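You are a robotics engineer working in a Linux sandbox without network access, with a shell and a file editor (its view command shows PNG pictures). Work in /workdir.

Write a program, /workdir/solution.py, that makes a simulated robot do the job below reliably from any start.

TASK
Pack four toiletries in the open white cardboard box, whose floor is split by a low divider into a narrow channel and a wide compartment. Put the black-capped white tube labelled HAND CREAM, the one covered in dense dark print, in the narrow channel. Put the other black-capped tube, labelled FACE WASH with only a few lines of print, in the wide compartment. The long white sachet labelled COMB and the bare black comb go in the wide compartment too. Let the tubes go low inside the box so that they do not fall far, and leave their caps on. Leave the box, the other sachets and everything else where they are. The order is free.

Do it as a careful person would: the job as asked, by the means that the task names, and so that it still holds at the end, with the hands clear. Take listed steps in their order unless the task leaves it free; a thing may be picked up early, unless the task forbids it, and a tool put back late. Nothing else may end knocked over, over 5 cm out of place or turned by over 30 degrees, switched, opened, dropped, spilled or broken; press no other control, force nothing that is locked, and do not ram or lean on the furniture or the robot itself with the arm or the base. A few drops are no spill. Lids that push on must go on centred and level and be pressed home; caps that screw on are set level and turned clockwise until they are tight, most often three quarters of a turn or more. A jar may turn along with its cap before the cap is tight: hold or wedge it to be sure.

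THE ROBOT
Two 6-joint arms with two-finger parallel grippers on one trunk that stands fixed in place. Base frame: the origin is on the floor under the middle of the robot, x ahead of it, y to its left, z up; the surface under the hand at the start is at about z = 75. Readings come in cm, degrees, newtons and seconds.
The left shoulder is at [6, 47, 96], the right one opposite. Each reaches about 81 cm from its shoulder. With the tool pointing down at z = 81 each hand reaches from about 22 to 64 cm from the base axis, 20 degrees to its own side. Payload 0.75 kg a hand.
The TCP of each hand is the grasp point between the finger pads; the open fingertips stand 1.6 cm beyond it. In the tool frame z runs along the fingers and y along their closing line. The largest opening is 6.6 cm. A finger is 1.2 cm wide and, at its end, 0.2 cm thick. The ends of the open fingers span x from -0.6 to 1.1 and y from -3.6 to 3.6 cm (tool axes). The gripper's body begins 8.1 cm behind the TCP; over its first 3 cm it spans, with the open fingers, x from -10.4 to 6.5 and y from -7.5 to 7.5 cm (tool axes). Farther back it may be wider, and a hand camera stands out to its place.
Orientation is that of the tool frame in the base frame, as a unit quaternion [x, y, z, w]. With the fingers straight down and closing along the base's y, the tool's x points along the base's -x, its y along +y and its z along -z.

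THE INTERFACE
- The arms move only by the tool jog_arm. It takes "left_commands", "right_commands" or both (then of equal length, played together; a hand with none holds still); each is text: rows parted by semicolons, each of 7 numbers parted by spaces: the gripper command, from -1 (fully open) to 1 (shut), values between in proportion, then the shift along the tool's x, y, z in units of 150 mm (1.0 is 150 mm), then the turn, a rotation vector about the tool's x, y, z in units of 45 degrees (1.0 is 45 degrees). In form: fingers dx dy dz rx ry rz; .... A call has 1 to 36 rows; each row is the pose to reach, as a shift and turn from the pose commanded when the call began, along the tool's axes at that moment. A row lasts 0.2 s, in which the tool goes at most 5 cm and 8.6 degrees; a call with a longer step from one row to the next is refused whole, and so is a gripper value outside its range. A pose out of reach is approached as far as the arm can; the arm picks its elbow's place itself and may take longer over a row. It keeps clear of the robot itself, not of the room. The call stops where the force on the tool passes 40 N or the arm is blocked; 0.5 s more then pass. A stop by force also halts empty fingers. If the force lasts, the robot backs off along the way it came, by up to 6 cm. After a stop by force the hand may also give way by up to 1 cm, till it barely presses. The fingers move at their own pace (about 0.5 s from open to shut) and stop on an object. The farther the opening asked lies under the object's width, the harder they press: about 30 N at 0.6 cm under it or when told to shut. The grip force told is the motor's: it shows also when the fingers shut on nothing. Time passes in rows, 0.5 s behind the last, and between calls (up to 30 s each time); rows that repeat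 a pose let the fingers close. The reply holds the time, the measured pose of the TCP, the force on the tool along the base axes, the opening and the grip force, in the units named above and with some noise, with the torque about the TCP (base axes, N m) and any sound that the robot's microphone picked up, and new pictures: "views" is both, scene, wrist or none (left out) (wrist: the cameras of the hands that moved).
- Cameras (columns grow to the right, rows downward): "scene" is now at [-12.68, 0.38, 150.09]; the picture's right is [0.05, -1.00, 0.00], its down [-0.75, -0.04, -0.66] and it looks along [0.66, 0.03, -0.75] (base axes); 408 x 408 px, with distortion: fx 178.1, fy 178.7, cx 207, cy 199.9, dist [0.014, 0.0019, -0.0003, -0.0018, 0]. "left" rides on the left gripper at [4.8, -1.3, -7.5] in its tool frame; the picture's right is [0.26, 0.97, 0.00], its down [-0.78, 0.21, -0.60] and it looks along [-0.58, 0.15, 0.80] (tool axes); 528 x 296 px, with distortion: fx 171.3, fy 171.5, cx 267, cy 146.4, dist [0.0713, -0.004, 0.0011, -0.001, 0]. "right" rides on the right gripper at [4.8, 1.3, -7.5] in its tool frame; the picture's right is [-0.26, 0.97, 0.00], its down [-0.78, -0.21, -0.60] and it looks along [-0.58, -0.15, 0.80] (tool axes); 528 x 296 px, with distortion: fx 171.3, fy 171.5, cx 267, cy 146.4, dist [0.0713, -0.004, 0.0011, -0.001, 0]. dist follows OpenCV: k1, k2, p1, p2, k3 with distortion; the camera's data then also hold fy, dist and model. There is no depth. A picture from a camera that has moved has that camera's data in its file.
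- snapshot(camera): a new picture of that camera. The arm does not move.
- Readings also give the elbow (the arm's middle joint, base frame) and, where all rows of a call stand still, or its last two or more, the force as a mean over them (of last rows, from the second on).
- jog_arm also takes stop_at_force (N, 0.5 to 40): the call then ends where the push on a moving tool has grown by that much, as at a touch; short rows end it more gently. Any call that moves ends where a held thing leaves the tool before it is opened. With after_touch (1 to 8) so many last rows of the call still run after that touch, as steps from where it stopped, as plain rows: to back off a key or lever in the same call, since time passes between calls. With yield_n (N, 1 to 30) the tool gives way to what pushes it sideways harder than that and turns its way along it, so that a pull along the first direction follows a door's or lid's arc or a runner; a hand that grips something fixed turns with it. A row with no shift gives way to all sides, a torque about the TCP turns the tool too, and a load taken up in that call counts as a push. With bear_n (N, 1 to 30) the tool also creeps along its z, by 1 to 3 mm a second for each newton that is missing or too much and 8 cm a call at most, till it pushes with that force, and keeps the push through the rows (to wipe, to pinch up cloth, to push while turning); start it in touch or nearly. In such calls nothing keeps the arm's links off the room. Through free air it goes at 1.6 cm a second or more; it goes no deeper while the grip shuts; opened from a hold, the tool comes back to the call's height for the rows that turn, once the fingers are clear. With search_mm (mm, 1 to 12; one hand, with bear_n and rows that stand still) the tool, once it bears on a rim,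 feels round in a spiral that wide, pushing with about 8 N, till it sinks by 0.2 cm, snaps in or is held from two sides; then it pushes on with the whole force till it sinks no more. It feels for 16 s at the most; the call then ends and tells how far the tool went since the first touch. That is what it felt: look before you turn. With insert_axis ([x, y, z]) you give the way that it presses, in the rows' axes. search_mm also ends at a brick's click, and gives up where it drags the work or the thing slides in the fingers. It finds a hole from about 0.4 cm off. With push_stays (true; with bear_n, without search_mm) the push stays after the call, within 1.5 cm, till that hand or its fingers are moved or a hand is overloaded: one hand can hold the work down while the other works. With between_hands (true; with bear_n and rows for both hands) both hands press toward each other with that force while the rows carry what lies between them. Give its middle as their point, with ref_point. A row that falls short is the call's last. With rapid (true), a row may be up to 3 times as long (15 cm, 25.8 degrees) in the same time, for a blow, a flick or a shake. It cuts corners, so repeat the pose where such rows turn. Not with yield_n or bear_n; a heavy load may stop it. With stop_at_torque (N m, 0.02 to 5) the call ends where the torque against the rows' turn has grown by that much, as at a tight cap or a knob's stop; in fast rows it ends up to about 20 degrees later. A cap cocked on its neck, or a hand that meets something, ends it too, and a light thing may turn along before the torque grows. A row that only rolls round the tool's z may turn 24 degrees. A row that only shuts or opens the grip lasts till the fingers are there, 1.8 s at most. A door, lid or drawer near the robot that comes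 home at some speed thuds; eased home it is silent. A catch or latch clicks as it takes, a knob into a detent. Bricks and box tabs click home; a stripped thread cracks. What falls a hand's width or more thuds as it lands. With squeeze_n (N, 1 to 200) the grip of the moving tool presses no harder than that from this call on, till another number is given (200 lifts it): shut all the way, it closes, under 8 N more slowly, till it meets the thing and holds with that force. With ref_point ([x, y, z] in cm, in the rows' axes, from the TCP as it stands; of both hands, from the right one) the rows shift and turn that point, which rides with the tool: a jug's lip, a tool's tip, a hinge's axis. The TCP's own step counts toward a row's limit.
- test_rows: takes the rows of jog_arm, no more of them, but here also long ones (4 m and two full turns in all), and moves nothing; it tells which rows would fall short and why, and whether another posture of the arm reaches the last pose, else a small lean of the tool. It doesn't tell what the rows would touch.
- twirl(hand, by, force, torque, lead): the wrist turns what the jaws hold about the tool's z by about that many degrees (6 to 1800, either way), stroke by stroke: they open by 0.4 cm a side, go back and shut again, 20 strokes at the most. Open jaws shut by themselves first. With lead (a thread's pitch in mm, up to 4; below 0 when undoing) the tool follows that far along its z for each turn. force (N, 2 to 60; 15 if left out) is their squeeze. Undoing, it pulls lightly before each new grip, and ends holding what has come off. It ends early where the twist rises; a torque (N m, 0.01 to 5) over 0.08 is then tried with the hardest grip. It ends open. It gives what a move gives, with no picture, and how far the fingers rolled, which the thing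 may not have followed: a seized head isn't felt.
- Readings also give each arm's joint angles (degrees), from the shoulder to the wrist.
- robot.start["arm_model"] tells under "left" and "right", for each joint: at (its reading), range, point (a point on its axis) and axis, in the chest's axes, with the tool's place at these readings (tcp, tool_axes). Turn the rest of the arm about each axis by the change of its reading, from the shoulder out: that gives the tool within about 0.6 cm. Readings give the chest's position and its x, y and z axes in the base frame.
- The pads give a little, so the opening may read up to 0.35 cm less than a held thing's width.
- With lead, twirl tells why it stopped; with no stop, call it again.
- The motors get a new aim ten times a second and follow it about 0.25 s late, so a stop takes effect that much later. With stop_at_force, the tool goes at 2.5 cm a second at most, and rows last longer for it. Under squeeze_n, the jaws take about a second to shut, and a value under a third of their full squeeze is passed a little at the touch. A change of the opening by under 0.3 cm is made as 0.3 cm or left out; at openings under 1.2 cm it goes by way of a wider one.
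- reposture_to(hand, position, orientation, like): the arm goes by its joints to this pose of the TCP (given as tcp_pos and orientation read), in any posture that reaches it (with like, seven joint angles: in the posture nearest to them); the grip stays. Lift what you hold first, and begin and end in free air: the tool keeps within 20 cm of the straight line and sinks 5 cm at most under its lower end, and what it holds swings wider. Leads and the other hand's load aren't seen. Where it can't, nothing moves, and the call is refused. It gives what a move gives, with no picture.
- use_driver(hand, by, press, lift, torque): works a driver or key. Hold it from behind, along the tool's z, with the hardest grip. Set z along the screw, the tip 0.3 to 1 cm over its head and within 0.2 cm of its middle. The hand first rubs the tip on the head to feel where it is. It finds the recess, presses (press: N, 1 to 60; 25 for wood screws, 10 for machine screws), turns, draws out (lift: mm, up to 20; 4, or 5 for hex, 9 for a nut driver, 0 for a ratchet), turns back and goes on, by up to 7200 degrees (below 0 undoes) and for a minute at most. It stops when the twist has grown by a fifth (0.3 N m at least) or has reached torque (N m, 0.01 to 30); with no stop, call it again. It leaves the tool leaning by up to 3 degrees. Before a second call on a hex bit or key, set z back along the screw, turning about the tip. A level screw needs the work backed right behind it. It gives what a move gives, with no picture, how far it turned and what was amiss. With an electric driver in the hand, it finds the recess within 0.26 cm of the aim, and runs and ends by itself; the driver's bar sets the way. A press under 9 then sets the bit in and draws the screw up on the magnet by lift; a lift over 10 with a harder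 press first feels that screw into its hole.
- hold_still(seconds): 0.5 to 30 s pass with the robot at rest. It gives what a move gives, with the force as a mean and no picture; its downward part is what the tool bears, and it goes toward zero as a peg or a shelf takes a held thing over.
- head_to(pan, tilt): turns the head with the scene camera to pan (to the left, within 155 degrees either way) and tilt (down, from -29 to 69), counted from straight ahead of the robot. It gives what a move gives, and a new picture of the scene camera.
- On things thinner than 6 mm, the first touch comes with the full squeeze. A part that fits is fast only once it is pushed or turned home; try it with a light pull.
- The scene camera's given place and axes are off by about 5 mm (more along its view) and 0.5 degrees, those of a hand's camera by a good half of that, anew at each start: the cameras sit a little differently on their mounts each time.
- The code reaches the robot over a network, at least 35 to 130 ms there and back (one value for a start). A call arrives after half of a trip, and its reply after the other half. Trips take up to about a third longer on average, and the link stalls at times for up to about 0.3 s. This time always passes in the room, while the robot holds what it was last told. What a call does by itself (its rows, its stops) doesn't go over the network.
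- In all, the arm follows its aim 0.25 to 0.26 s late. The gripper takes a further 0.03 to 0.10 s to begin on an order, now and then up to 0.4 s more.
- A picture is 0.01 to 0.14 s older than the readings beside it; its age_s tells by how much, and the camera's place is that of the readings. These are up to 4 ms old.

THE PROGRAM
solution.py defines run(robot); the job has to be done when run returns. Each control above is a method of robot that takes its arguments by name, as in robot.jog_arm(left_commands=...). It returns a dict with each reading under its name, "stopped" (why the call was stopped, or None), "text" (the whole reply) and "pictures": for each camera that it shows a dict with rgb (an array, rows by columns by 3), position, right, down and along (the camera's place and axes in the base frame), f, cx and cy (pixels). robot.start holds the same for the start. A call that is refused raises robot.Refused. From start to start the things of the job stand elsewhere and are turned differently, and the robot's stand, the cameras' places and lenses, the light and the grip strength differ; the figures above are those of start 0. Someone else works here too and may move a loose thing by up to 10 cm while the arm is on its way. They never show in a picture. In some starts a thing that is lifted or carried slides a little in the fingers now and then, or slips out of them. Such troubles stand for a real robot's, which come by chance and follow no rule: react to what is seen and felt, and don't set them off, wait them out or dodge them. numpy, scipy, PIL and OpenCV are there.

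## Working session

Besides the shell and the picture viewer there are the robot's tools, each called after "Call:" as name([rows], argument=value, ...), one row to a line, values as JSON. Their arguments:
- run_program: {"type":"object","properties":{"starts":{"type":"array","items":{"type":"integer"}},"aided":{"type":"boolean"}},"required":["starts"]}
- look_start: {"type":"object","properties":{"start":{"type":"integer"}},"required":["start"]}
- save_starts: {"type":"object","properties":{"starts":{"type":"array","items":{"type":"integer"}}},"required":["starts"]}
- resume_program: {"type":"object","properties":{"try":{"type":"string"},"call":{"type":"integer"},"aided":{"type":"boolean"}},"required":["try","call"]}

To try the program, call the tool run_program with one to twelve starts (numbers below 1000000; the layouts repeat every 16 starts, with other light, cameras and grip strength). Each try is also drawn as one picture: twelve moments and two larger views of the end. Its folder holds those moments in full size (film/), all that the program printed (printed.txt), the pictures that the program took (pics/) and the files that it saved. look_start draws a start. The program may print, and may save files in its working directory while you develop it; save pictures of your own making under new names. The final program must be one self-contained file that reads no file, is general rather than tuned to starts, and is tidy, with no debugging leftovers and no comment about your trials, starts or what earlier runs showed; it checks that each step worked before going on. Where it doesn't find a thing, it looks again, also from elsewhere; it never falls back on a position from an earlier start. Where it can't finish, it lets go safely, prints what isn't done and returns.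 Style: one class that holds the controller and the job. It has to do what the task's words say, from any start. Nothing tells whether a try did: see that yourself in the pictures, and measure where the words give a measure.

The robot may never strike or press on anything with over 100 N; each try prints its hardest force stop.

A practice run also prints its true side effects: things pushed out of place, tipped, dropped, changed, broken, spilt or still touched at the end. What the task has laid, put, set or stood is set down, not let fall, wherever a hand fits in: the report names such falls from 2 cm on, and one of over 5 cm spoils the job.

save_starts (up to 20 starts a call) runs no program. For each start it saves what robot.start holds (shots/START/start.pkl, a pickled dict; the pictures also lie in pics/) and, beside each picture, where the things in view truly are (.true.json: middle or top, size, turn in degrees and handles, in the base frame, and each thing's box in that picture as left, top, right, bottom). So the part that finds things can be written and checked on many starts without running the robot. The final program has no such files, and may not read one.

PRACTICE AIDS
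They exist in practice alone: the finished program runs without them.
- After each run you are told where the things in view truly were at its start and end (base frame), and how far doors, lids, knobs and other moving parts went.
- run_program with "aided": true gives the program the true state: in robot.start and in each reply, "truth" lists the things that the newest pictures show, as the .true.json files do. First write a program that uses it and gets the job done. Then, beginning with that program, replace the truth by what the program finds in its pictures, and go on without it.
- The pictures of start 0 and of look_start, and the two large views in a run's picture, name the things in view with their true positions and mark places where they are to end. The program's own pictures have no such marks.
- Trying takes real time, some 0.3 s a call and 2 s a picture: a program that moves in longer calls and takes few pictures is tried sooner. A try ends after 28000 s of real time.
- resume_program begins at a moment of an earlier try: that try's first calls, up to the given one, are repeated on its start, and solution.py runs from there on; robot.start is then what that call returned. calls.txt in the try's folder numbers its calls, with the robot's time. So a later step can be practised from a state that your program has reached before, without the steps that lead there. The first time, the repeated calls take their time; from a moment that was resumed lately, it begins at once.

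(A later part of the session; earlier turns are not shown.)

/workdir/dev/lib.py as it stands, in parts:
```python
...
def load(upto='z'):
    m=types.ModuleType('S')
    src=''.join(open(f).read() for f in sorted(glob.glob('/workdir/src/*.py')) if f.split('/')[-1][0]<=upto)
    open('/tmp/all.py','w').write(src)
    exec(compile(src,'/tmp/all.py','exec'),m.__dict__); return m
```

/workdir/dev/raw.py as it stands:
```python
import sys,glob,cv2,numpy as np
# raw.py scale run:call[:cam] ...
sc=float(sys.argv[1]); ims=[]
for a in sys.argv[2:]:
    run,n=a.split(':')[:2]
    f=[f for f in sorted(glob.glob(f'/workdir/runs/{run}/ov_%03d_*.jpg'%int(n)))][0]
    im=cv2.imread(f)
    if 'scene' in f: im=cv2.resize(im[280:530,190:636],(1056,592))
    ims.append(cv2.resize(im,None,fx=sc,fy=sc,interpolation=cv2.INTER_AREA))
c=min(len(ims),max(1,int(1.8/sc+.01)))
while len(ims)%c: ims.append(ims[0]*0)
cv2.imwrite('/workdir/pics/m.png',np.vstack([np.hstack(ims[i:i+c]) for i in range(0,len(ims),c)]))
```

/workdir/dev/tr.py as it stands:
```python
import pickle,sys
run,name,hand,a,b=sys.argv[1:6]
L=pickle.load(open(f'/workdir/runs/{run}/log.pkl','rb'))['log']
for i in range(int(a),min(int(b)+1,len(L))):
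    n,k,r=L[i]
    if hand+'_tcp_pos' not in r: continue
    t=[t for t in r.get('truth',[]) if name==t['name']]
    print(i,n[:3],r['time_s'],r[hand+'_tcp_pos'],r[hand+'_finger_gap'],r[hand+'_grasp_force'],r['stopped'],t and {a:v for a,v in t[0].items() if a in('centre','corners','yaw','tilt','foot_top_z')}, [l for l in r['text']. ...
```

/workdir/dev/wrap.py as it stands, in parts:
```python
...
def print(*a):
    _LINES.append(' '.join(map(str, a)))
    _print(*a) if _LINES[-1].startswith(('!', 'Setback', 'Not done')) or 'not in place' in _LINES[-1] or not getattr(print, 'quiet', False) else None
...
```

View /workdir/pics/m.png

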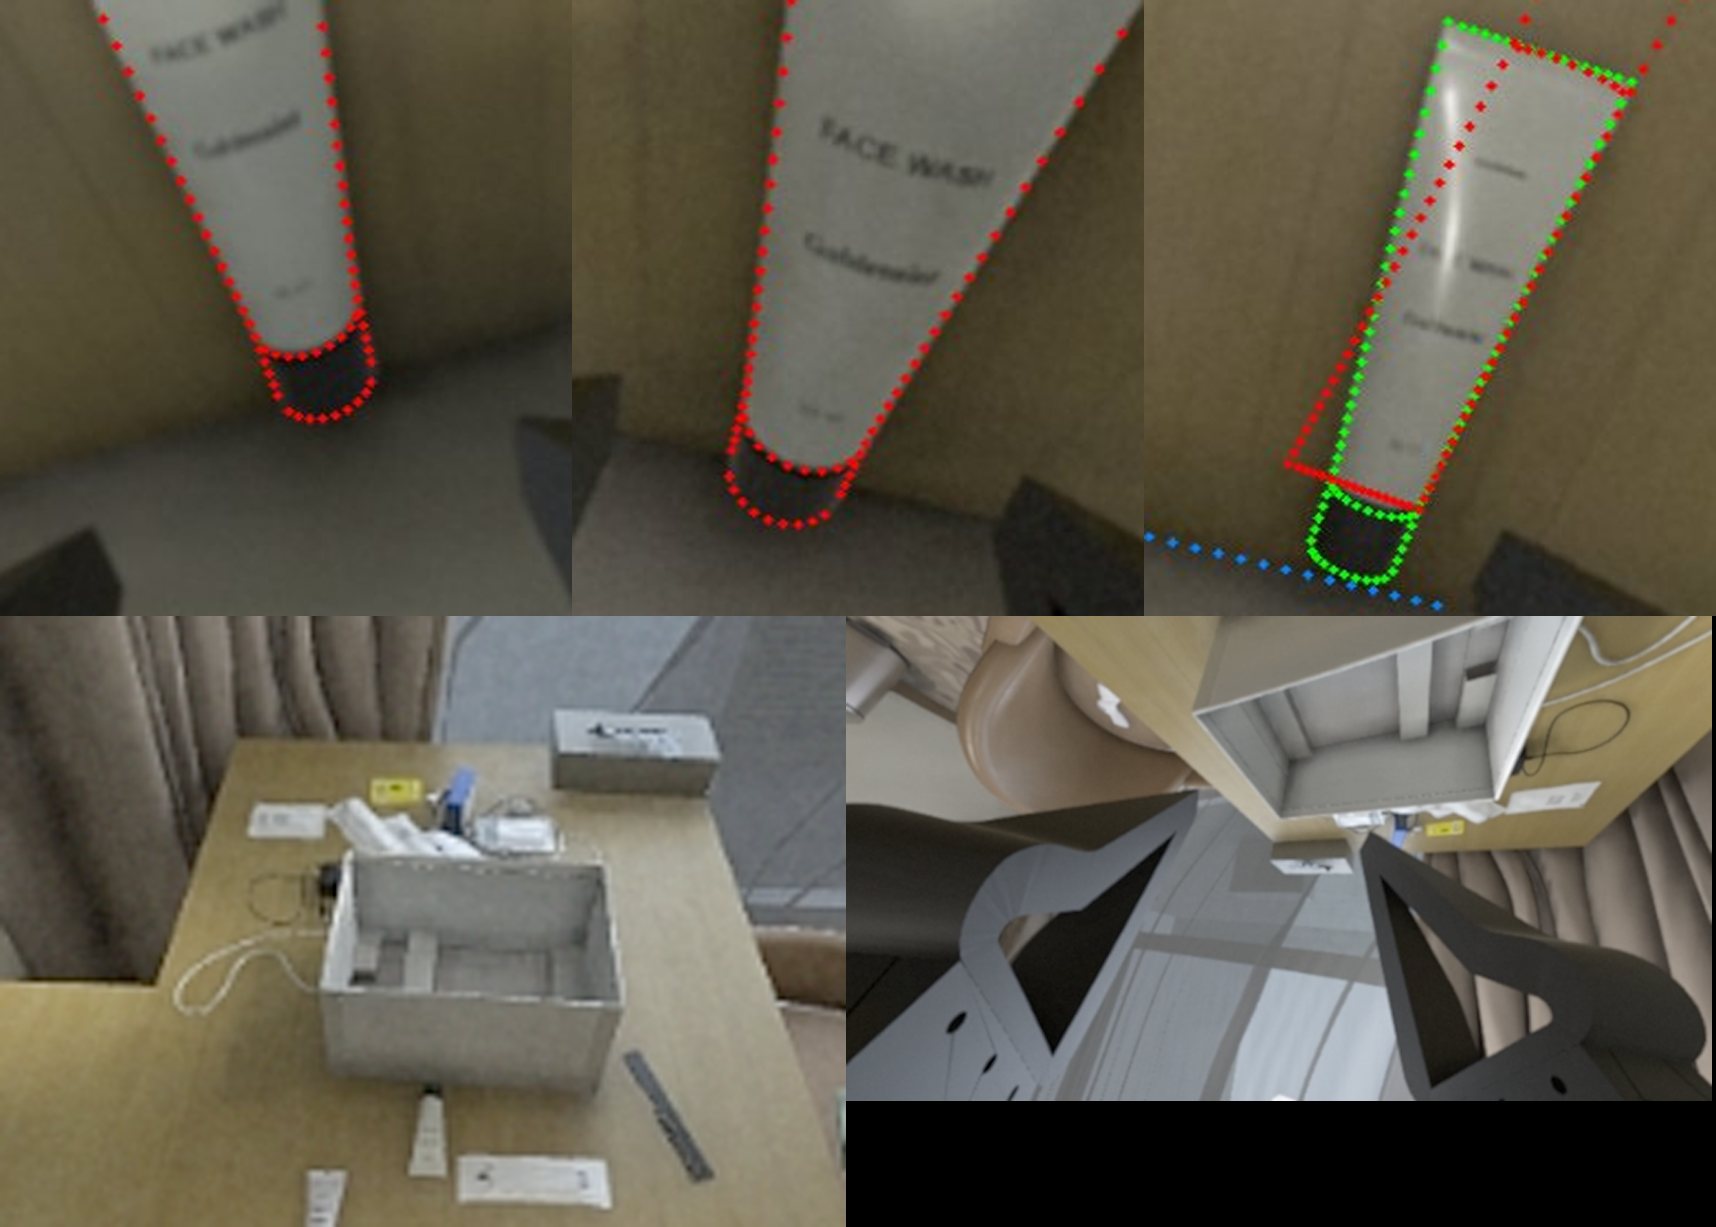

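```bash
cd /workdir; cat > dev/ev.py <<'E'
# things that moved while no hand was near, and drops at release
import pickle,sys,numpy as np
N={'hand cream tube':'HC','face wash tube':'FW','comb':'CB','comb sachet':'SA','white box':'BOX'}
for run in sys.argv[1:]:
    L=pickle.load(open(f'{run}/log.pkl','rb'))['log']; last={}; out=[]; held=False; prev=None
    for i,(n,k,r) in enumerate(L):
        if 'left_tcp_pos' not in r: continue
        now=max(r['left_grasp_force'],r['right_grasp_force'])>5
        for t in r.get('truth',[]):
            if t['name'] not in N: continue
            c=np.array(t['centre']); nm=N[t['name']]
            if nm in last:
                c0,h0,j=last[nm]; d=np.linalg.norm(c-c0)
                near=min(np.linalg.norm(c0-r[h+'_tcp_pos']) for h in('left','right'))
                if h0 and not now and j==i-1 and near<10: out.append(f'{nm}v{c0[2]-c[2]:.1f}')
                elif not h0 and not now and d>(1.2 if nm!='BOX' else .4): out.append(f'<<{nm} [{j}-{i}] {np.round(c-c0,1).tolist()}>>')
            last[nm]=(c,now,i)
        if r.get('stopped'): out.append(f'STOP[{i}]{r["stopped"][15:60]}')
    print(run[5:],' '.join(out))
E
python3 dev/ev.py runs/021_start* runs/018_start*
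```

```text
021_start32 HCv3.7 BOXv0.0 SAv0.0 BOXv0.0 SAv0.0 CBv0.3 BOXv0.0 FWv0.3 SAv0.1 CBv0.2 BOXv0.0
021_start34 HCv3.2 BOXv0.0 SAv0.2 BOXv0.0 CBv0.0 SAv0.0 CBv0.5 BOXv0.0 FWv0.2 SAv0.0 CBv0.0 BOXv0.0
021_start35 HCv5.7 SAv11.5 BOXv0.0 SAv0.9 BOXv0.0 SAv0.1 CBv0.8 BOXv0.0 HCv0.0 FWv2.1 SAv0.0 CBv0.0 BOXv0.0
021_start36 HCv2.1 HCv0.0 SAv0.4 BOXv0.0 CBv0.0 SAv0.0 CBv0.5 BOXv0.0 FWv0.1 SAv0.0 CBv0.0 BOXv0.0
021_start37 HCv3.0 HCv0.0 SAv0.2 BOXv0.0 CBv0.0 HCv0.0 SAv0.0 CBv0.2 BOXv0.0 HCv0.0 FWv2.1 SAv0.0 CBv0.2 BOXv0.0
021_start38 HCv0.1 FWv0.0 HCv2.0 BOXv0.0 SAv0.2 BOXv0.0 <<SA [73-74] [-1.5, 0.3, 8.1]>> <<SA [74-75] [-0.5, 1.3, -7.9]>> HCv0.0 SAv0.0 CBv0.5 BOXv0.0 FWv0.2 SAv0.0 CBv0.0 BOXv0.0
021_start39 HCv1.6 BOXv0.0 SAv0.0 BOXv0.0 SAv0.0 CBv0.1 BOXv0.0 FWv0.5 SAv0.1 CBv0.1 BOXv0.0
021_start40 HCv2.2 <<SA [41-42] [-0.1, 0.5, 4.9]>> <<SA [43-44] [22.1, 9.6, 11.7]>> <<SA [46-47] [1.1, -1.2, -10.1]>> <<SA [48-49] [0.5, -0.2, -5.3]>> CBv0.0 STOP[86]1 (left hand): the force on the tool passed i SAv0.0 CBv0.4 BOXv0.0 FWv0.2 SAv0.0 CBv0.0 BOXv0.0
021_start41 HCv3.4 BOXv0.0 SAv0.1 BOXv0.0 HCv0.0 SAv0.0 CBv0.7 BOXv0.0 FWv0.4 SAv0.0 CBv0.0 BOXv0.0
021_start42 HCv2.7 SAv0.1 BOXv0.0 SAv0.0 CBv0.6 BOXv0.0 FWv0.0 SAv0.0 CBv0.0 BOXv0.0
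021_start43 HCv3.0 BOXv0.0 SAv0.1 BOXv0.0 CBv0.0 SAv0.0 CBv0.4 BOXv0.0 FWv0.3 SAv0.0 CBv0.0 BOXv0.0
021_start44 HCv3.5 BOXv0.0 HCv0.0 SAv0.1 BOXv0.0 CBv0.0 HCv0.0 SAv0.0 CBv-0.1 BOXv0.0 HCv0.0 FWv0.8 SAv0.0 CBv0.0 BOXv0.0
018_start1 HCv1.7 HCv0.0 SAv0.3 BOXv0.0 SAv0.0 CBv0.0 BOXv0.0 FWv0.3 SAv0.0 CBv0.0 BOXv0.0
018_start11 HCv1.6 BOXv0.0 STOP[47]4 (left hand): the held thing left the tool;  CBv0.0 HCv0.0 SAv-0.1 CBv-0.1 BOXv0.0 FWv0.0 SAv-0.1 CBv0.0 BOXv0.0
018_start12 HCv1.8 BOXv0.0 HCv0.0 SAv0.2 BOXv0.0 CBv0.0 HCv0.0 SAv0.0 CBv0.0 BOXv0.0 FWv1.1 SAv0.0 CBv0.2 BOXv0.0
018_start14 HCv1.9 HCv0.0 SAv0.3 BOXv0.0 CBv0.0 SAv0.0 CBv0.4 BOXv0.0 FWv0.2 SAv0.0 CBv0.0 BOXv0.0
018_start3 HCv4.4 BOXv0.0 SAv0.4 BOXv0.0 SAv0.1 CBv0.4 BOXv0.0 FWv4.3 SAv0.0 CBv0.0 BOXv0.0
018_start6 HCv0.0 HCv2.7 BOXv0.0 SAv0.2 BOXv0.0 <<SA [68-69] [-2.4, -1.7, 0.3]>> SAv0.0 CBv4.8 BOXv0.0 FWv0.4 SAv0.0 CBv0.0 BOXv0.0
```

```bash
cd /workdir; grep -E "^(hand cream|face wash|down|gap|sachet)" runs/021_start35/notes.txt | cut -c1-150; python3 dev/tr.py 021_start35 'hand cream tube' left 17 30 | cut -c1-200;  python3 dev/tr.py 021_start35 'comb sachet' right 47 58 | cut -c1-120; python3 dev/tr.py 021_start40 'comb sachet' left 39 51 | cut -c1-120
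```

```text
hand cream left 7.32 [ 3.4 -0.5  0. ] [ -0.3   9.9   1.  -53.1  16.3   0. ]
down [-0.15  0.06 -0.06  0.14 -0.15 -0.32]
gap 3.04 3.6203585169877726 [-0.13 -0.05 -0.06 -0.09 -0.37 -0.44]
hand cream cost 7.12 [  0.4   9.9   0.9 -55.3  14.2   0. ]
hand cream cost 7.04 [  0.5   9.9   0.9 -55.   13.6   0. ]
hand cream cost 7.03 [ -2.6   9.9  -1.  -50.4   0.6   0. ]
down [-0.08  0.01 -0.52 -0.39 -0.24 -0.73]
sachet right 2.14 [ 0.  24.3  0. ] [ 0.1 -1.7  0.7 -0.  25.1  0. ]
down [ 0.12  0.    0.23 -0.12 -0.73 -0.48]
gap 0.27 5.44 [-0.14  0.26  0.24  0.12 -0.8  -0.59]
sachet cost 2.18 [ 0.  -2.1  0.  -0.  25.4  0. ]
sachet cost 2.15 [ 0.1 -2.1  0.   0.  25.2  0. ]
sachet cost 2.2 [ 0.  -2.2  0.   0.  25.6  0. ]
down [ 0.05 -0.07  0.2   0.25 -0.13 -0.04]
down [-0.07 -0.04 -0.01  0.1   0.12 -0.02]
gap 2.52 2.5 [-0.02 -0.01 -0.01  0.13 -0.12  0.12]
down [ 0.03 -0.06 -0.33 -0.13  0.41 -0.4 ]
face wash left 1.8 [ 3.4 12.   0. ] [ -2.3   1.3   0.4 -18.9 -29.7   0. ]
down [-0.03 -0.02  0.01 -0.47 -0.26  0.02]
gap 3.07 3.6263414634146343 [ 0.03  0.04  0.01 -0.24 -0.37 -0.  ]
face wash cost 1.84 [ -2.7   1.    6.7 -19.3 -30.    0. ]
face wash cost 1.86 [ -2.7   1.    6.9 -19.1 -30.    0. ]
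face wash cost 1.87 [ -2.5   1.1   5.9 -18.9 -30.    0. ]
down [ 0.16 -0.05 -0.22 -0.31  0.    0.23]
17 jog 38.1 [35.42, 15.28, 76.64] 5.38 0.0 None {'centre': [32.0, 15.0, 75.9], 'yaw': -90.0, 'tilt': 86, 'foot_top_z': [74.4, 77.4]} []
18 jog 40.0 [35.45, 15.17, 76.64] 3.04 26.6 None {'centre': [31.9, 15.0, 75.9], 'yaw': -92.0, 'tilt': 86, 'foot_top_z': [74.4, 77.4]} []
19 jog 41.8 [35.5, 15.1, 82.86] 3.04 26.7 None {'centre': [32.0, 15.0, 82.1], 'yaw': -92.0, 'tilt': 86, 'foot_top_z': [80.6, 83.6]} []
20 jog 42.6 [35.5, 15.11, 82.87] 3.04 26.4 None {'centre': [32.0, 15.0, 82.1], 'yaw': -92.0, 'tilt': 86, 'foot_top_z': [80.6, 83.6]} []
21 jog 47.1 [60.25, 11.22, 100.72] 3.04 26.3 None {'centre': [58.5, 10.9, 97.8], 'yaw': -78.0, 'tilt': 137, 'foot_top_z': [93.1, 102.6]} []
22 jog 47.9 [60.26, 11.22, 100.73] 3.04 27.1 None {'centre': [58.5, 10.9, 97.9], 'yaw': -78.0, 'tilt': 138, 'foot_top_z': [93.1, 102.6]} []
23 jog 49.5 [60.7, 10.85, 100.32] 3.04 26.8 None {'centre': [58.9, 10.6, 97.4], 'yaw': -79.0, 'tilt': 138, 'foot_top_z': [92.7, 102.2]} []
24 jog 51.5 [61.75, 9.93, 90.12] 3.04 26.5 None {'centre': [59.9, 9.6, 87.2], 'yaw': -78.0, 'tilt': 137, 'foot_top_z': [82.5, 92.0]} []
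25 jog 52.3 [61.76, 9.92, 90.13] 3.04 27.3 None {'centre': [59.9, 9.6, 87.3], 'yaw': -78.0, 'tilt': 137, 'foot_top_z': [82.5, 92.0]} []
26 jog 56.3 [59.69, 9.97, 86.15] 3.04 26.3 None {'centre': [56.7, 9.8, 84.3], 'yaw': -92.0, 'tilt': 109, 'foot_top_z': [81.5, 87.0]} []
27 jog 57.9 [59.78, 9.97, 83.83] 3.04 26.5 None {'centre': [56.8, 9.8, 82.0], 'yaw': -93.0, 'tilt': 108, 'foot_top_z': [79.3, 84.7]} []
28 jog 59.3 [59.75, 10.01, 83.82] 4.03 0.0 None {'centre': [57.8, 10.2, 76.3], 'yaw': -88.0, 'tilt': 86, 'foot_top_z': [74.8, 77.8]} ['heard: thud']
29 jog 61.5 [58.08, 11.36, 92.63] 4.03 0.0 None {'centre': [57.7, 10.2, 76.3], 'yaw': -87.0, 'tilt': 86, 'foot_top_z': [74.8, 77.8]} []
30 jog 62.3 [58.06, 11.33, 92.77] 4.03 0.0 None {'centre': [57.7, 10.2, 76.3], 'yaw': -87.0, 'tilt': 86, 'foot_top_z': [74.8, 77.8]} []
47 jog 100.7 [37.03, -7.69, 83.02] 0.25 5.6 None {'centre': [37.2, -6.9, 81.5], 'corners': [[40.2, 0.5, 80.4], [35.0, 0.
48 jog 106.1 [59.21, -4.0, 94.9] 0.25 4.3 None {'centre': [59.8, -3.6, 93.3], 'corners': [[67.7, -1.9, 92.0], [52.6, -0.
49 jog 106.9 [59.21, -3.99, 94.89] 0.25 5.1 None {'centre': [59.8, -3.6, 93.3], 'corners': [[67.7, -1.9, 92.1], [52.7, -
50 jog 109.4 [60.15, -3.36, 83.43] 0.25 4.7 None {'centre': [60.8, -3.0, 81.8], 'corners': [[68.6, -1.5, 80.3], [53.6, 0
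51 jog 110.2 [60.15, -3.36, 83.41] 0.25 5.0 None {'centre': [60.8, -3.0, 81.8], 'corners': [[68.6, -1.3, 80.4], [53.6, 0
52 jog 112.1 [60.46, -2.95, 78.77] 0.25 5.3 None {'centre': [61.2, -2.7, 77.4], 'corners': [[69.2, -1.1, 76.6], [54.0, 0
53 jog 113.5 [60.48, -2.99, 77.57] 0.25 4.9 None {'centre': [61.3, -2.6, 76.5], 'corners': [[69.2, -0.8, 75.8], [54.3, 1
54 jog 115.0 [60.51, -2.97, 77.72] 3.23 0.0 None {'centre': [61.5, -2.7, 76.0], 'corners': [[69.6, -1.1, 75.5], [54.3, 1
55 jog 117.2 [59.97, -3.54, 86.75] 3.25 0.1 None {'centre': [61.5, -2.5, 75.9], 'corners': [[69.8, -1.1, 75.5], [54.0, 1
56 jog 118.0 [59.97, -3.54, 86.76] 3.25 0.1 None {'centre': [61.5, -2.4, 75.9], 'corners': [[69.8, -1.1, 75.5], [54.0, 1
57 jog 122.7 [50.14, -27.44, 85.06] 6.55 0.0 None {'centre': [61.5, -2.4, 75.9], 'corners': [[69.8, -1.1, 75.5], [54.0, 
58 jog 123.4 [50.14, -27.44, 84.95] 6.55 0.0 None {'centre': [61.5, -2.4, 75.9], 'corners': [[69.8, -1.1, 75.5], [54.0, 
39 jog 78.1 [31.99, 3.17, 78.4] 3.6 0.0 None {'centre': [32.0, 3.0, 75.5], 'yaw': 0.0, 'tilt': 0, 'foot_top_z': [75.0, 7
40 jog 79.7 [32.22, 2.97, 77.09] 3.56 0.0 None {'centre': [32.1, 2.8, 75.3], 'corners': [[34.8, -5.2, 75.1], [34.8, 10.8
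41 jog 85.7 [32.36, 3.03, 77.08] 0.31 4.5 None {'centre': [32.2, 2.7, 75.5], 'corners': [[35.0, -4.9, 75.4], [34.4, 10.5
42 jog 87.6 [32.23, 3.47, 82.49] 0.28 3.4 None {'centre': [32.1, 3.2, 80.4], 'corners': [[34.7, -4.4, 80.1], [34.5, 10.9
43 jog 88.4 [32.23, 3.47, 82.49] 0.28 4.3 None {'centre': [32.1, 3.2, 80.4], 'corners': [[34.6, -4.4, 80.0], [34.4, 10.9
44 jog 93.9 [54.0, 13.08, 93.98] 0.28 3.9 None {'centre': [54.2, 12.8, 92.1], 'corners': [[61.7, 14.9, 91.1], [47.4, 16.
45 jog 94.7 [54.04, 13.05, 93.99] 0.28 3.7 None {'centre': [54.2, 12.7, 92.1], 'corners': [[61.7, 15.0, 91.0], [47.4, 15
46 jog 96.3 [54.12, 12.6, 93.97] 0.28 3.5 None {'centre': [54.3, 12.3, 92.0], 'corners': [[61.7, 14.4, 90.5], [47.5, 15.
47 jog 98.5 [55.28, 11.41, 83.91] 0.28 4.6 None {'centre': [55.4, 11.1, 81.9], 'corners': [[62.7, 13.6, 80.6], [48.3, 14
48 jog 99.3 [55.3, 11.39, 83.91] 0.28 3.5 None {'centre': [55.4, 11.0, 81.9], 'corners': [[62.7, 13.5, 80.6], [48.4, 14.
49 jog 101.4 [55.84, 11.14, 78.38] 0.28 3.7 None {'centre': [55.9, 10.8, 76.6], 'corners': [[63.4, 13.4, 75.8], [48.8, 1
50 jog 102.8 [56.06, 10.93, 77.35] 0.28 3.9 None {'centre': [56.2, 10.5, 76.0], 'corners': [[63.7, 13.1, 75.5], [48.9, 1
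51 jog 104.1 [56.02, 10.96, 77.26] 3.1 0.0 None {'centre': [56.2, 10.8, 75.9], 'corners': [[63.8, 13.6, 75.5], [48.6, 14
```

```bash
cd /workdir; grep -E "^  \[(20|22|25)\] fit" runs/021_start35/notes.txt | cut -c1-170; python3 dev/raw.py 0.6 021_start35:{20,22,25}; for r in runs/021_start*; do echo $r $(grep -E "fit .* hand \[" $r/notes.txt | awk '{k=$1; if(k!=p){printf "%s%s:", (p?" | ":""), substr($4,1,1)} p=k; for(i=1;i<=NF;i++) if($i=="sup") printf " %s",$(i+1)}'); done | cut -c10-
```

```text
  [20] fit left hand cream sup 0.64 n 38 at [32.02 14.86 81.3 ] -2.7 moved 0.88 8.0 err [ 0.02 -0.14 -0.8 ] tilt 86 hand [-0.1  0.2  0.3 -0.8 -7.7  1.8]
  [20] fit left hand cream sup 0.68 n 38 at [31.84 14.9  80.69] -3.5 moved 1.04 9.2 err [-0.16 -0.1  -1.41] tilt 86 hand [ 0.5  0.2  0.1 -2.6  8.7  1.5]
  [20] fit left hand cream sup 0.66 n 38 at [31.87 14.89 81.13] -3.0 moved 0.43 3.3 err [-0.13 -0.11 -0.97] tilt 86 hand [ 0.2  0.2  0.2 -1.4  2.4  1.8]
  [20] fit left hand cream sup 0.87 n 38 at [32.26 14.79 81.31] -3.3 moved 1.95 19.1 err [ 0.26 -0.21 -0.79] tilt 86 hand [ -0.4   0.1   0.5   1.8 -18.9   2.3]
  [20] fit left hand cream sup 0.58 n 35 at [32.56 14.77 83.54] -2.2 moved 0.96 9.5 err [ 0.56 -0.23  1.44] tilt 86 hand [-0.8  0.1 -0.2 -0.  -9.5  1.2]
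  [22] fit left hand cream sup 0.90 n 39 at [59.2  10.9  97.46] -1.8 moved 0.09 0.6 err [ 0.7  -0.   -0.44] tilt 138 hand [-0.1  0.   0.1  0.4  0.4 -0.1]
  [22] fit left box sup 0.72 n 39 at [60.77 -0.59 82.5 ] -3.2 moved 0.22 0.3 err [-0.43 -0.59 -0.  ] tilt 0 
  [25] fit left hand cream sup 0.56 n 40 at [61.01  9.7  86.72] -4.4 moved 0.45 4.7 err [ 1.11  0.1  -0.58] tilt 137 hand [ 0.1  0.   0.2 -0.2 -4.6 -0.9]
  [25] fit left hand cream sup 0.72 n 44 at [61.83  9.98 86.04] -30.2 moved 1.25 5.7 err [ 1.93  0.38 -1.26] tilt 137 hand [ 0.9  0.1  0.4  0.2  5.6 -1. ]
  [25] fit left hand cream sup 0.64 n 39 at [60.96  9.74 86.56] -7.5 moved 0.74 6.7 err [ 1.06  0.14 -0.74] tilt 137 hand [ 0.4  0.   0.1 -0.3  6.6 -0.6]
  [25] fit left hand cream sup 0.43 n 38 at [60.28  9.4  87.52] 1.8 moved 0.61 5.7 err [ 0.38 -0.2   0.22] tilt 137 hand [-0.4  0.  -0.1 -0.9 -5.5 -0.8]
  [25] fit left hand cream sup 0.35 n 37 at [60.01  9.22 88.09] 4.7 moved 1.14 12.1 err [ 0.11 -0.38  0.79] tilt 137 hand [ -0.8  -0.   -0.2  -1.6 -12.   -1. ]
  [25] fit left box sup 0.63 n 30 at [60.77 -0.58 82.5 ] -3.2 moved 0.03 0.1 err [-0.43 -0.58 -0.  ] tilt 0 
start32 h: 0.86 | h: 0.81 | h: 0.43 0.71 0.78 0.43 0.35 | c: 0.96 | c: 0.92 | c: 0.96 | f: 0.65 0.19 0.55 0.41 0.41 | f: 0.66 0.32 0.64 0.55 0.62 | f: 0.65 0.30 0.71 0.46 0.28
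start34 h: 0.71 0.71 0.75 0.83 0.65 | h: 0.78 | h: 0.75 | c: 0.98 | c: 0.96 | c: 0.96 | c: 0.96 | f: 0.79 | f: 0.49 0.31 0.45 0.40 0.39 | f: 0.73 0.21 0.60 0.35 0.44
start35 h: 0.64 0.68 0.66 0.87 0.58 | h: 0.90 | h: 0.56 0.72 0.64 0.43 0.35 | c: 0.98 | c: 0.83 | c: 1.00 | f: 0.84 | f: 0.87 | f: 0.87
start36 h: 0.82 | h: 0.89 | h: 0.68 0.60 0.62 0.56 0.43 | c: 0.86 | c: 0.98 | c: 0.98 | c: 0.96 | f: 0.80 | f: 0.58 0.30 0.62 0.56 0.22 | f: 0.63 0.38 0.49 0.61 0.42
start37 h: 0.84 | h: 0.76 | h: 0.68 0.69 0.74 0.43 0.43 | c: 0.99 | c: 0.98 | c: 0.93 | c: 0.98 | f: 0.78 | f: 0.81 | f: 0.68 0.78 0.78 0.50 0.52
start38 h: 0.79 | h: 0.58 0.56 0.45 0.52 0.60 | h: 0.63 0.47 0.47 0.63 0.60 | h: 0.35 0.44 0.45 0.45 0.35 | c: 0.98 | c: 0.49 | c: 0.83 | f: 0.75 0.33 0.84 0.60 0.49 | f: 0.72 0.43 0.74 0.74 0.33 | f: 0.76
start39 h: 0.84 | h: 0.77 | h: 0.55 0.68 0.68 0.42 0.43 | c: 0.95 | c: 0.80 | c: 0.93 | f: 0.87 | f: 0.75 | f: 0.65 0.32 0.69 0.53 0.51
start40 h: 0.82 | h: 0.81 | h: 0.74 0.57 0.77 0.43 0.43 | c: 0.85 | c: 1.00 | c: 0.96 | c: 0.96 | f: 0.89 | f: 0.71 0.35 0.51 0.57 0.23 | f: 0.73 0.25 0.73 0.73 0.42
start41 h: 0.77 | h: 0.82 | h: 0.55 0.60 0.71 0.64 0.49 | c: 0.94 | c: 0.91 | c: 0.94 | f: 0.64 0.36 0.71 0.47 0.22 | f: 0.57 0.35 0.46 0.43 0.30 | f: 0.65 0.39 0.60 0.62 0.45
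start42 h: 0.83 | h: 0.66 0.56 0.64 0.64 0.47 | h: 0.62 0.54 0.47 0.42 0.42 | c: 0.97 | c: 0.73 | c: 0.90 | f: 0.58 0.28 0.64 0.59 0.36 | f: 0.56 0.31 0.54 0.33 0.26 | f: 0.61 0.31 0.59 0.51 0.26
start43 h: 0.86 | h: 0.78 | h: 0.66 0.74 0.69 0.43 0.50 | c: 0.97 | c: 0.87 | c: 0.96 | c: 0.96 | f: 0.83 | f: 0.64 0.43 0.60 0.62 0.40 | f: 0.63 0.59 0.76 0.56 0.42
start44 h: 0.83 | h: 0.72 0.58 0.64 0.62 0.63 | h: 0.78 | c: 0.95 | c: 0.94 | c: 0.83 | c: 0.96 | f: 0.55 0.35 0.44 0.55 0.43 | f: 0.35 0.47 0.65 0.35 0.56 | f: 0.58 0.60 0.66 0.51 0.50
```

View /workdir/pics/m.png

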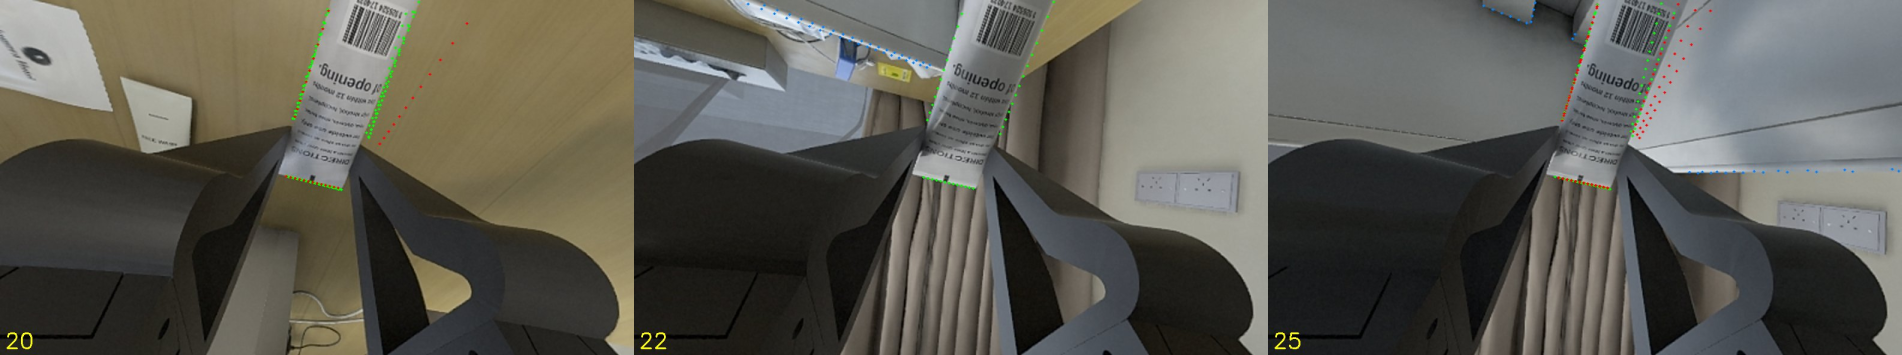

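```bash
cd /workdir && wc -l src/*.py && cat src/a_geom.py
```

```text
  291 src/a_geom.py
  128 src/b_things.py
  133 src/c_arm.py
  179 src/d_plan.py
  668 src/e_job.py
 1399 total
import contextlib
import itertools

import cv2
import numpy as np
from scipy import ndimage
from scipy.spatial.transform import Rotation

TABLE_Z = 75.0
DOWN = np.diag([-1.0, 1.0, -1.0])
SIDE = {"left": 1, "right": -1}

# The box: x away from the robot, y to the left, origin under its middle.
BOX_OUT = np.array([11.7, 15.7])
BOX_IN = np.array([11.1, 15.1])
RIM = 15.0
FLOOR = 0.3
DIVIDER = ((-11.1, 4.3, FLOOR), (11.1, 8.15, 2.55))
BLOCKS = (DIVIDER,
          ((-11.1, 11.9, FLOOR), (-2.3, 15.1, 2.6)),
          ((3.8, 11.9, FLOOR), (11.1, 15.1, 2.6)),
          ((-11.1, -15.1, FLOOR), (11.1, -10.6, 2.3)))
WALLS = (((-11.7, -15.7, 0), (-11.1, 15.7, RIM)), ((11.1, -15.7, 0), (11.7, 15.7, RIM)),
         ((-11.7, -15.7, 0), (11.7, -15.1, RIM)), ((-11.7, 15.1, 0), (11.7, 15.7, RIM)))


# ---------------------------------------------------------------- poses

def turn(axes, *angles):
    """Product of turns about the named axes; arrays of angles give a stack."""
    out = np.eye(3)
    for axis, angle in zip(axes, angles):
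        i, j, k = np.roll((0, 1, 2), -"xyz".index(axis))
        c, s = np.cos(np.radians(angle)), np.sin(np.radians(angle))
        step = np.zeros(np.shape(c) + (3, 3))
        step[..., i, i], step[..., j, j], step[..., k, k], step[..., j, k], step[..., k, j] = 1, c, c, -s, s
        out = out @ step
    return out


def vector(x, y, z):
    return np.stack(np.broadcast_arrays(x, y, z), -1).astype(float)


def excess(x):
    return np.maximum(x, 0)


def pose(position=(0, 0, 0), rotation=np.eye(3)):
    """4 x 4 transform, or a stack of them."""
    position, rotation = np.asarray(position, float), np.asarray(rotation, float)
    out = np.zeros(np.broadcast_shapes(position.shape[:-1], rotation.shape[:-2]) + (4, 4))
    out[..., :3, :3], out[..., :3, 3], out[..., 3, 3] = rotation, position, 1
    return out


def flat_pose(x, y, yaw, z=TABLE_Z):
    return pose(vector(x, y, z), turn("z", yaw))


def inv(t):
    back = np.swapaxes(t[..., :3, :3], -1, -2)
    return pose(-(back @ t[..., :3, 3:])[..., 0], back)


def apply(t, points):
    return np.asarray(points, float) @ np.swapaxes(t[..., :3, :3], -1, -2) + t[..., None, :3, 3]


def nudged(t, x):
    """Pose t shifted by x[:3] and turned about its own origin by x[3:], in the outer axes."""
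    return pose(t[:3, 3] + x[:3], Rotation.from_rotvec(x[3:6], degrees=True).as_matrix() @ t[:3, :3])


def difference(a, b):
    """The x for which nudged(b, x) is a."""
    spin = Rotation.from_matrix(a[:3, :3] @ b[:3, :3].T).as_rotvec(degrees=True)
    return np.r_[a[:3, 3] - b[:3, 3], spin]


def yaw_of(t):
    return np.degrees(np.arctan2(t[..., 1, 0], t[..., 0, 0]))


def along(a, b, step):
    return np.linspace(a, b, max(2, int(np.ceil(np.linalg.norm(np.subtract(a, b)) / step)) + 1))


# ---------------------------------------------------------------- pictures

def camera_pose(picture):
    axes = np.array([picture["right"], picture["down"], picture["along"]], float).T
    return pose(picture["position"], Rotation.from_matrix(axes).as_matrix())


def project(picture, points):
    """Pixels of points given in the camera's frame, and which of them are in view."""
    depth = np.maximum(points[..., 2], 1e-3)
    x, y = np.clip(points[..., 0] / depth, -2.5, 2.5), np.clip(points[..., 1] / depth, -2.5, 2.5)
    k1, k2, p1, p2, k3 = picture["dist"]
    r2 = np.minimum(x * x + y * y, 4)
    k = 1 + r2 * (k1 + r2 * (k2 + r2 * k3))
    u = picture["cx"] + picture["f"] * (x * k + 2 * p1 * x * y + p2 * (r2 + 2 * x * x))
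    v = picture["cy"] + picture["fy"] * (y * k + p1 * (r2 + 2 * y * y) + 2 * p2 * x * y)
    rows, cols = picture["rgb"].shape[:2]
    return np.stack([u, v], -1), (depth > 0.5) & (u > 1) & (u < cols - 2) & (v > 1) & (v < rows - 2)


def sample(image, uv):
    if not len(uv):
        return np.zeros((0, 1), np.float32)
    uv = uv.astype(np.float32).reshape(len(uv), -1, 2)
    return cv2.remap(image, uv[..., 0], uv[..., 1], cv2.INTER_LINEAR, borderMode=cv2.BORDER_REPLICATE)


def channels(picture):
    """Log brightness in blue, where white stands out from wood, and in red, where black does."""
    rgb = cv2.GaussianBlur(picture["rgb"].astype(np.float32), (0, 0), 0.7)
    return np.log(rgb[..., 2] + 20), np.log(rgb[..., 0] + 20)


def edge_points(segments, step):
    """Rows of point, tangent, way to the brighter side, channel, and whether that side is known."""
    rows = []
    for a, b, bright, channel, known in segments:
        tangent = np.subtract(b, a) / np.linalg.norm(np.subtract(b, a))
        line = along(a, b, step)
        rows += [np.r_[p, tangent, bright, channel, known] for p in (line[1:] + line[:-1]) / 2]
    return np.array(rows)


def hidden(points, eye, solids):
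    """Which points the axis-parallel solids hide from the eye."""
    ray = eye - points
    ray = np.where(np.abs(ray) < 1e-9, 1e-9, ray)
    out = np.zeros(len(points), bool)
    for low, high in solids:
        a, b = (np.add(low, 0.03) - points) / ray, (np.subtract(high, 0.03) - points) / ray
        enter, leave = np.minimum(a, b).max(1), np.maximum(a, b).min(1)
        out |= (enter < leave) & (leave > 0) & (enter < 1)
    return out


def linearise(picture, edges, to_camera, x, blocked):
    """Pixels, normals and normal flow per parameter of those edge points that can be seen."""
    here = to_camera(x)
    uv, seen = project(picture, apply(here, edges[:, :3]))
    tangent = project(picture, apply(here, edges[:, :3] + 0.05 * edges[:, 3:6]))[0] - uv
    length = np.linalg.norm(tangent, axis=1)
    tangent /= length[:, None] + 1e-9
    normal = tangent[:, ::-1] * [1, -1]
    side = project(picture, apply(here, edges[:, :3] + 0.05 * edges[:, 6:9]))[0] - uv
    normal *= np.where((side * normal).sum(1) < 0, -1, 1)[:, None]
    flow = np.stack([((project(picture, apply(to_camera(x + 0.01 * e), edges[:, :3]))[0] - uv) * normal).sum(1)
                     for e in np.eye(len(x))], 1) / 0.01
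    seen &= length > 0.02
    seen &= sample(blocked, uv)[:, 0] < 0.5
    return edges[seen], uv[seen], tangent[seen], normal[seen], flow[seen]


def edge_strength(planes, blocked, edges, uv, tangent, normal, reach):
    """Contrast of the wanted kind at each pixel's step along every point's normal."""
    steps = np.arange(-reach - 1, reach + 2)
    line = uv[:, None] + steps[None, :, None] * normal[:, None]
    profiles = [sum(sample(plane, line + k * tangent[:, None]) for k in (-2, -1, 0, 1, 2)) / 5 for plane in planes]
    profile = np.where(edges[:, 9:10] > 0, profiles[1], profiles[0])
    slope = (profile[:, 2:] - profile[:, :-2]) / 2
    slope = np.where(edges[:, 10:11] > 0, np.maximum(slope, 0), np.abs(slope))
    return slope * (sample(blocked, line[:, 1:-1]) < 0.5)


def register(picture, model, to_camera, sigma, blocked=None, search=40):
    """Fit model edges to a picture.

    to_camera(x) takes the model into the camera's frame, sigma is the prior spread of x about
    zero and model(eye) gives the edge points. Returns x, its information matrix and the support:
    the share of the points that lie on an edge, or less where the ends or one long side are missed.
    """
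    sigma = np.asarray(sigma, float)
    planes = channels(picture)
    blocked = np.zeros(planes[0].shape, np.float32) if blocked is None else blocked
    rng = np.random.default_rng(0)
    x = np.zeros(len(sigma))
    prior = np.diag(sigma ** -2)

    def visible(x):
        return linearise(picture, model(inv(to_camera(x))[:3, 3]), to_camera, x, blocked)

    for reach, spread in ((search, 1.0), (search // 3, 0.4)) if search else ():
        edges, uv, tangent, normal, flow = visible(x)
        if len(edges) < 12:
            return x, prior, 0.0
        table = np.tanh(edge_strength(planes, blocked, edges, uv, tangent, normal, reach) / 0.03)
        table -= ndimage.uniform_filter1d(table, 15, axis=1)
        trials = rng.normal(size=(3000, len(x))) * sigma * spread
        for blur in reach * np.array([0.1, 0.08, 0.06, 0.045, 0.03, 0.02]):
            soft = ndimage.gaussian_filter1d(table, max(blur, 0.7), axis=1) * max(blur, 1)
            soft[:, [0, -1]] = 0
            index = np.clip(np.rint(trials @ flow.T).astype(int) + reach, 0, 2 * reach)
            score = soft[np.arange(len(edges)), index].mean(1) - 0.004 * (((x + trials) / sigma) ** 2).sum(1)
            elite = trials[np.argsort(-score)[:60]]
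            scatter = np.linalg.cholesky(np.linalg.inv(flow.T @ flow / len(flow) / (1.5 * blur) ** 2
                                                       + prior / (0.4 * spread) ** 2))
            trials = np.vstack([elite, np.repeat(elite, 40, 0) + rng.normal(size=(2400, len(x))) @ scatter.T])
        x = x + elite[0]

    for reach in (5, 4, 3, 3, 3):
        edges, uv, tangent, normal, flow = visible(x)
        if len(edges) < 12:
            return x, prior, 0.0
        table = edge_strength(planes, blocked, edges, uv, tangent, normal, reach)
        steps = np.arange(-reach, reach + 1)
        peak = np.argmax(table * np.exp(-0.5 * (steps / reach) ** 2), 1).clip(1, 2 * reach - 1)
        before, top, after = (table[np.arange(len(peak)), peak + k] for k in (-1, 0, 1))
        offset = steps[peak] + np.clip(0.5 * (after - before) / np.maximum(2 * top - before - after, 1e-6), -1, 1)
        found = (top > 0.01) & (top >= before) & (top >= after)
        step = np.zeros(len(x))
        for _ in range(4):
            miss = offset - flow @ step
            weight = found * np.tanh(top / 0.04) / (1 + miss ** 2) / 6
            information = flow.T @ (flow * weight[:, None]) + prior
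            step = np.linalg.solve(information, flow.T @ (weight * offset) - prior @ x)
        x = x + step
    good, across = found & (np.abs(miss) < 1.5), np.abs(edges[:, 3]) < 0.5
    parts = across, ~across & (edges[:, 1] > 0), ~across & (edges[:, 1] < 0)
    return x, information, float(min(good.mean(), *(good[part].mean() + 0.35 if part.sum() > 5 else 1 for part in parts)))


def box_segments():
    """The edges of the box, each with the way to its brighter side where that is known."""
    out = []
    corners = np.array([(1, 1), (-1, 1), (-1, -1), (1, -1)])
    for a, b in zip(corners, np.roll(corners, -1, 0)):
        outward = np.r_[(a + b) / 2, 0]
        out.append((np.r_[a * BOX_OUT, RIM], np.r_[b * BOX_OUT, RIM], -outward, 0, 1))
        out.append((np.r_[a * BOX_IN, RIM], np.r_[b * BOX_IN, RIM], outward, 0, 1))
        out.append((np.r_[a * BOX_OUT, 0], np.r_[b * BOX_OUT, 0], (0, 0, 1), 0, 1))
        out.append((np.r_[a * BOX_OUT, 0], np.r_[a * BOX_OUT, RIM], -outward, 0, 0))
        out.append((np.r_[a * BOX_IN, 2.6], np.r_[a * BOX_IN, RIM], outward, 0, 0))
    for (x0, y0, _), (x1, y1, z) in BLOCKS:
        for y, way in ((y0, 1), (y1, -1)):
            if abs(y) < BOX_IN[1]:
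                out.append(((x0, y, z), (x1, y, z), (0, way, 0), 0, 1))
        for x, way in ((x0, 1), (x1, -1)):
            out.append(((x, y0, z), (x, y1, z), (way, 0, 0), 0, 1))
    return out


BOX_EDGES = edge_points(box_segments(), 0.7)
BOX_OUTLINE = np.vstack([BOX_EDGES[BOX_EDGES[:, 2] == RIM][::2],
                         edge_points([(np.r_[-BOX_OUT, 0], np.r_[BOX_OUT * (-1, 1), 0], (1, 0, 0), 0, 1)], 1.4)])


def box_model(eye):
    return BOX_EDGES[~hidden(BOX_EDGES[:, :3], eye, WALLS + BLOCKS)]


def finger_edges(gap):
    """The outline of the fingertips in the tool's frame, as a hand's camera sees it."""
    half, out = gap / 2, []
    for s in (-1, 1):
        out.append(((-0.1, s * half, 1.6), (-2.06, s * (half + 0.6), -3), (-1, -s, 0), 1, 1))
        out.append(((-0.1, s * half, 1.6), (0.84, s * half, 1.6), (0, -s, 0.5), 1, 1))
        out.append(((0.84, s * (half + 0.25), 1.6), (1.49, s * (half + 1.52), -1.5), (1, 0, 0.3), 1, 1))
    return edge_points(out, 0.15)


def finger_slices(gap, side):
    """Corners of a finger's cross-sections from its tip to the rail: z, x from and to, y from and to."""
    slices = ((1.6, -0.3, 0.85, 0, 0.25), (-3, -2.1, 1.85, 0.4, 2.2), (-4.1, -2.5, 2.9, 0.5, 2.6),
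              (-5.2, -2.8, 3.25, 0.6, 2.8), (-6, -2.4, 2.6, 0.7, 2.8), (-7.5, -1.7, 2.2, 0.7, 2.8))
    return np.array([[(x, side * (gap / 2 + y), z) for x, y in ((x0, y0), (x1, y0), (x1, y1), (x0, y1))]
                     for z, x0, x1, y0, y1 in slices])


def silhouette(picture, to_camera, solids, grow):
    """Mask of convex solids, each given by its corners."""
    mask = np.zeros(picture["rgb"].shape[:2], np.uint8)
    for corners in solids:
        a, b = np.triu_indices(len(corners), 1)
        points = apply(to_camera, np.linspace(corners[a], corners[b], 12).reshape(-1, 3))
        points = points[points[:, 2] > 0.4 * np.abs(points[:, :2]).max(1)]
        if len(points) > 2:
            cv2.fillConvexPoly(mask, cv2.convexHull(np.rint(project(picture, points)[0]).astype(np.int32)), 1)
    return cv2.dilate(mask, np.ones((2 * grow + 1, 2 * grow + 1), np.uint8)).astype(np.float32)


def finger_mask(picture, mount, gap):
    parts = [slices[i:i + 2].reshape(-1, 3) for slices in (finger_slices(gap, 1), finger_slices(gap, -1))
             for i in range(len(slices) - 1)]
    return silhouette(picture, inv(mount), parts, 4)
```

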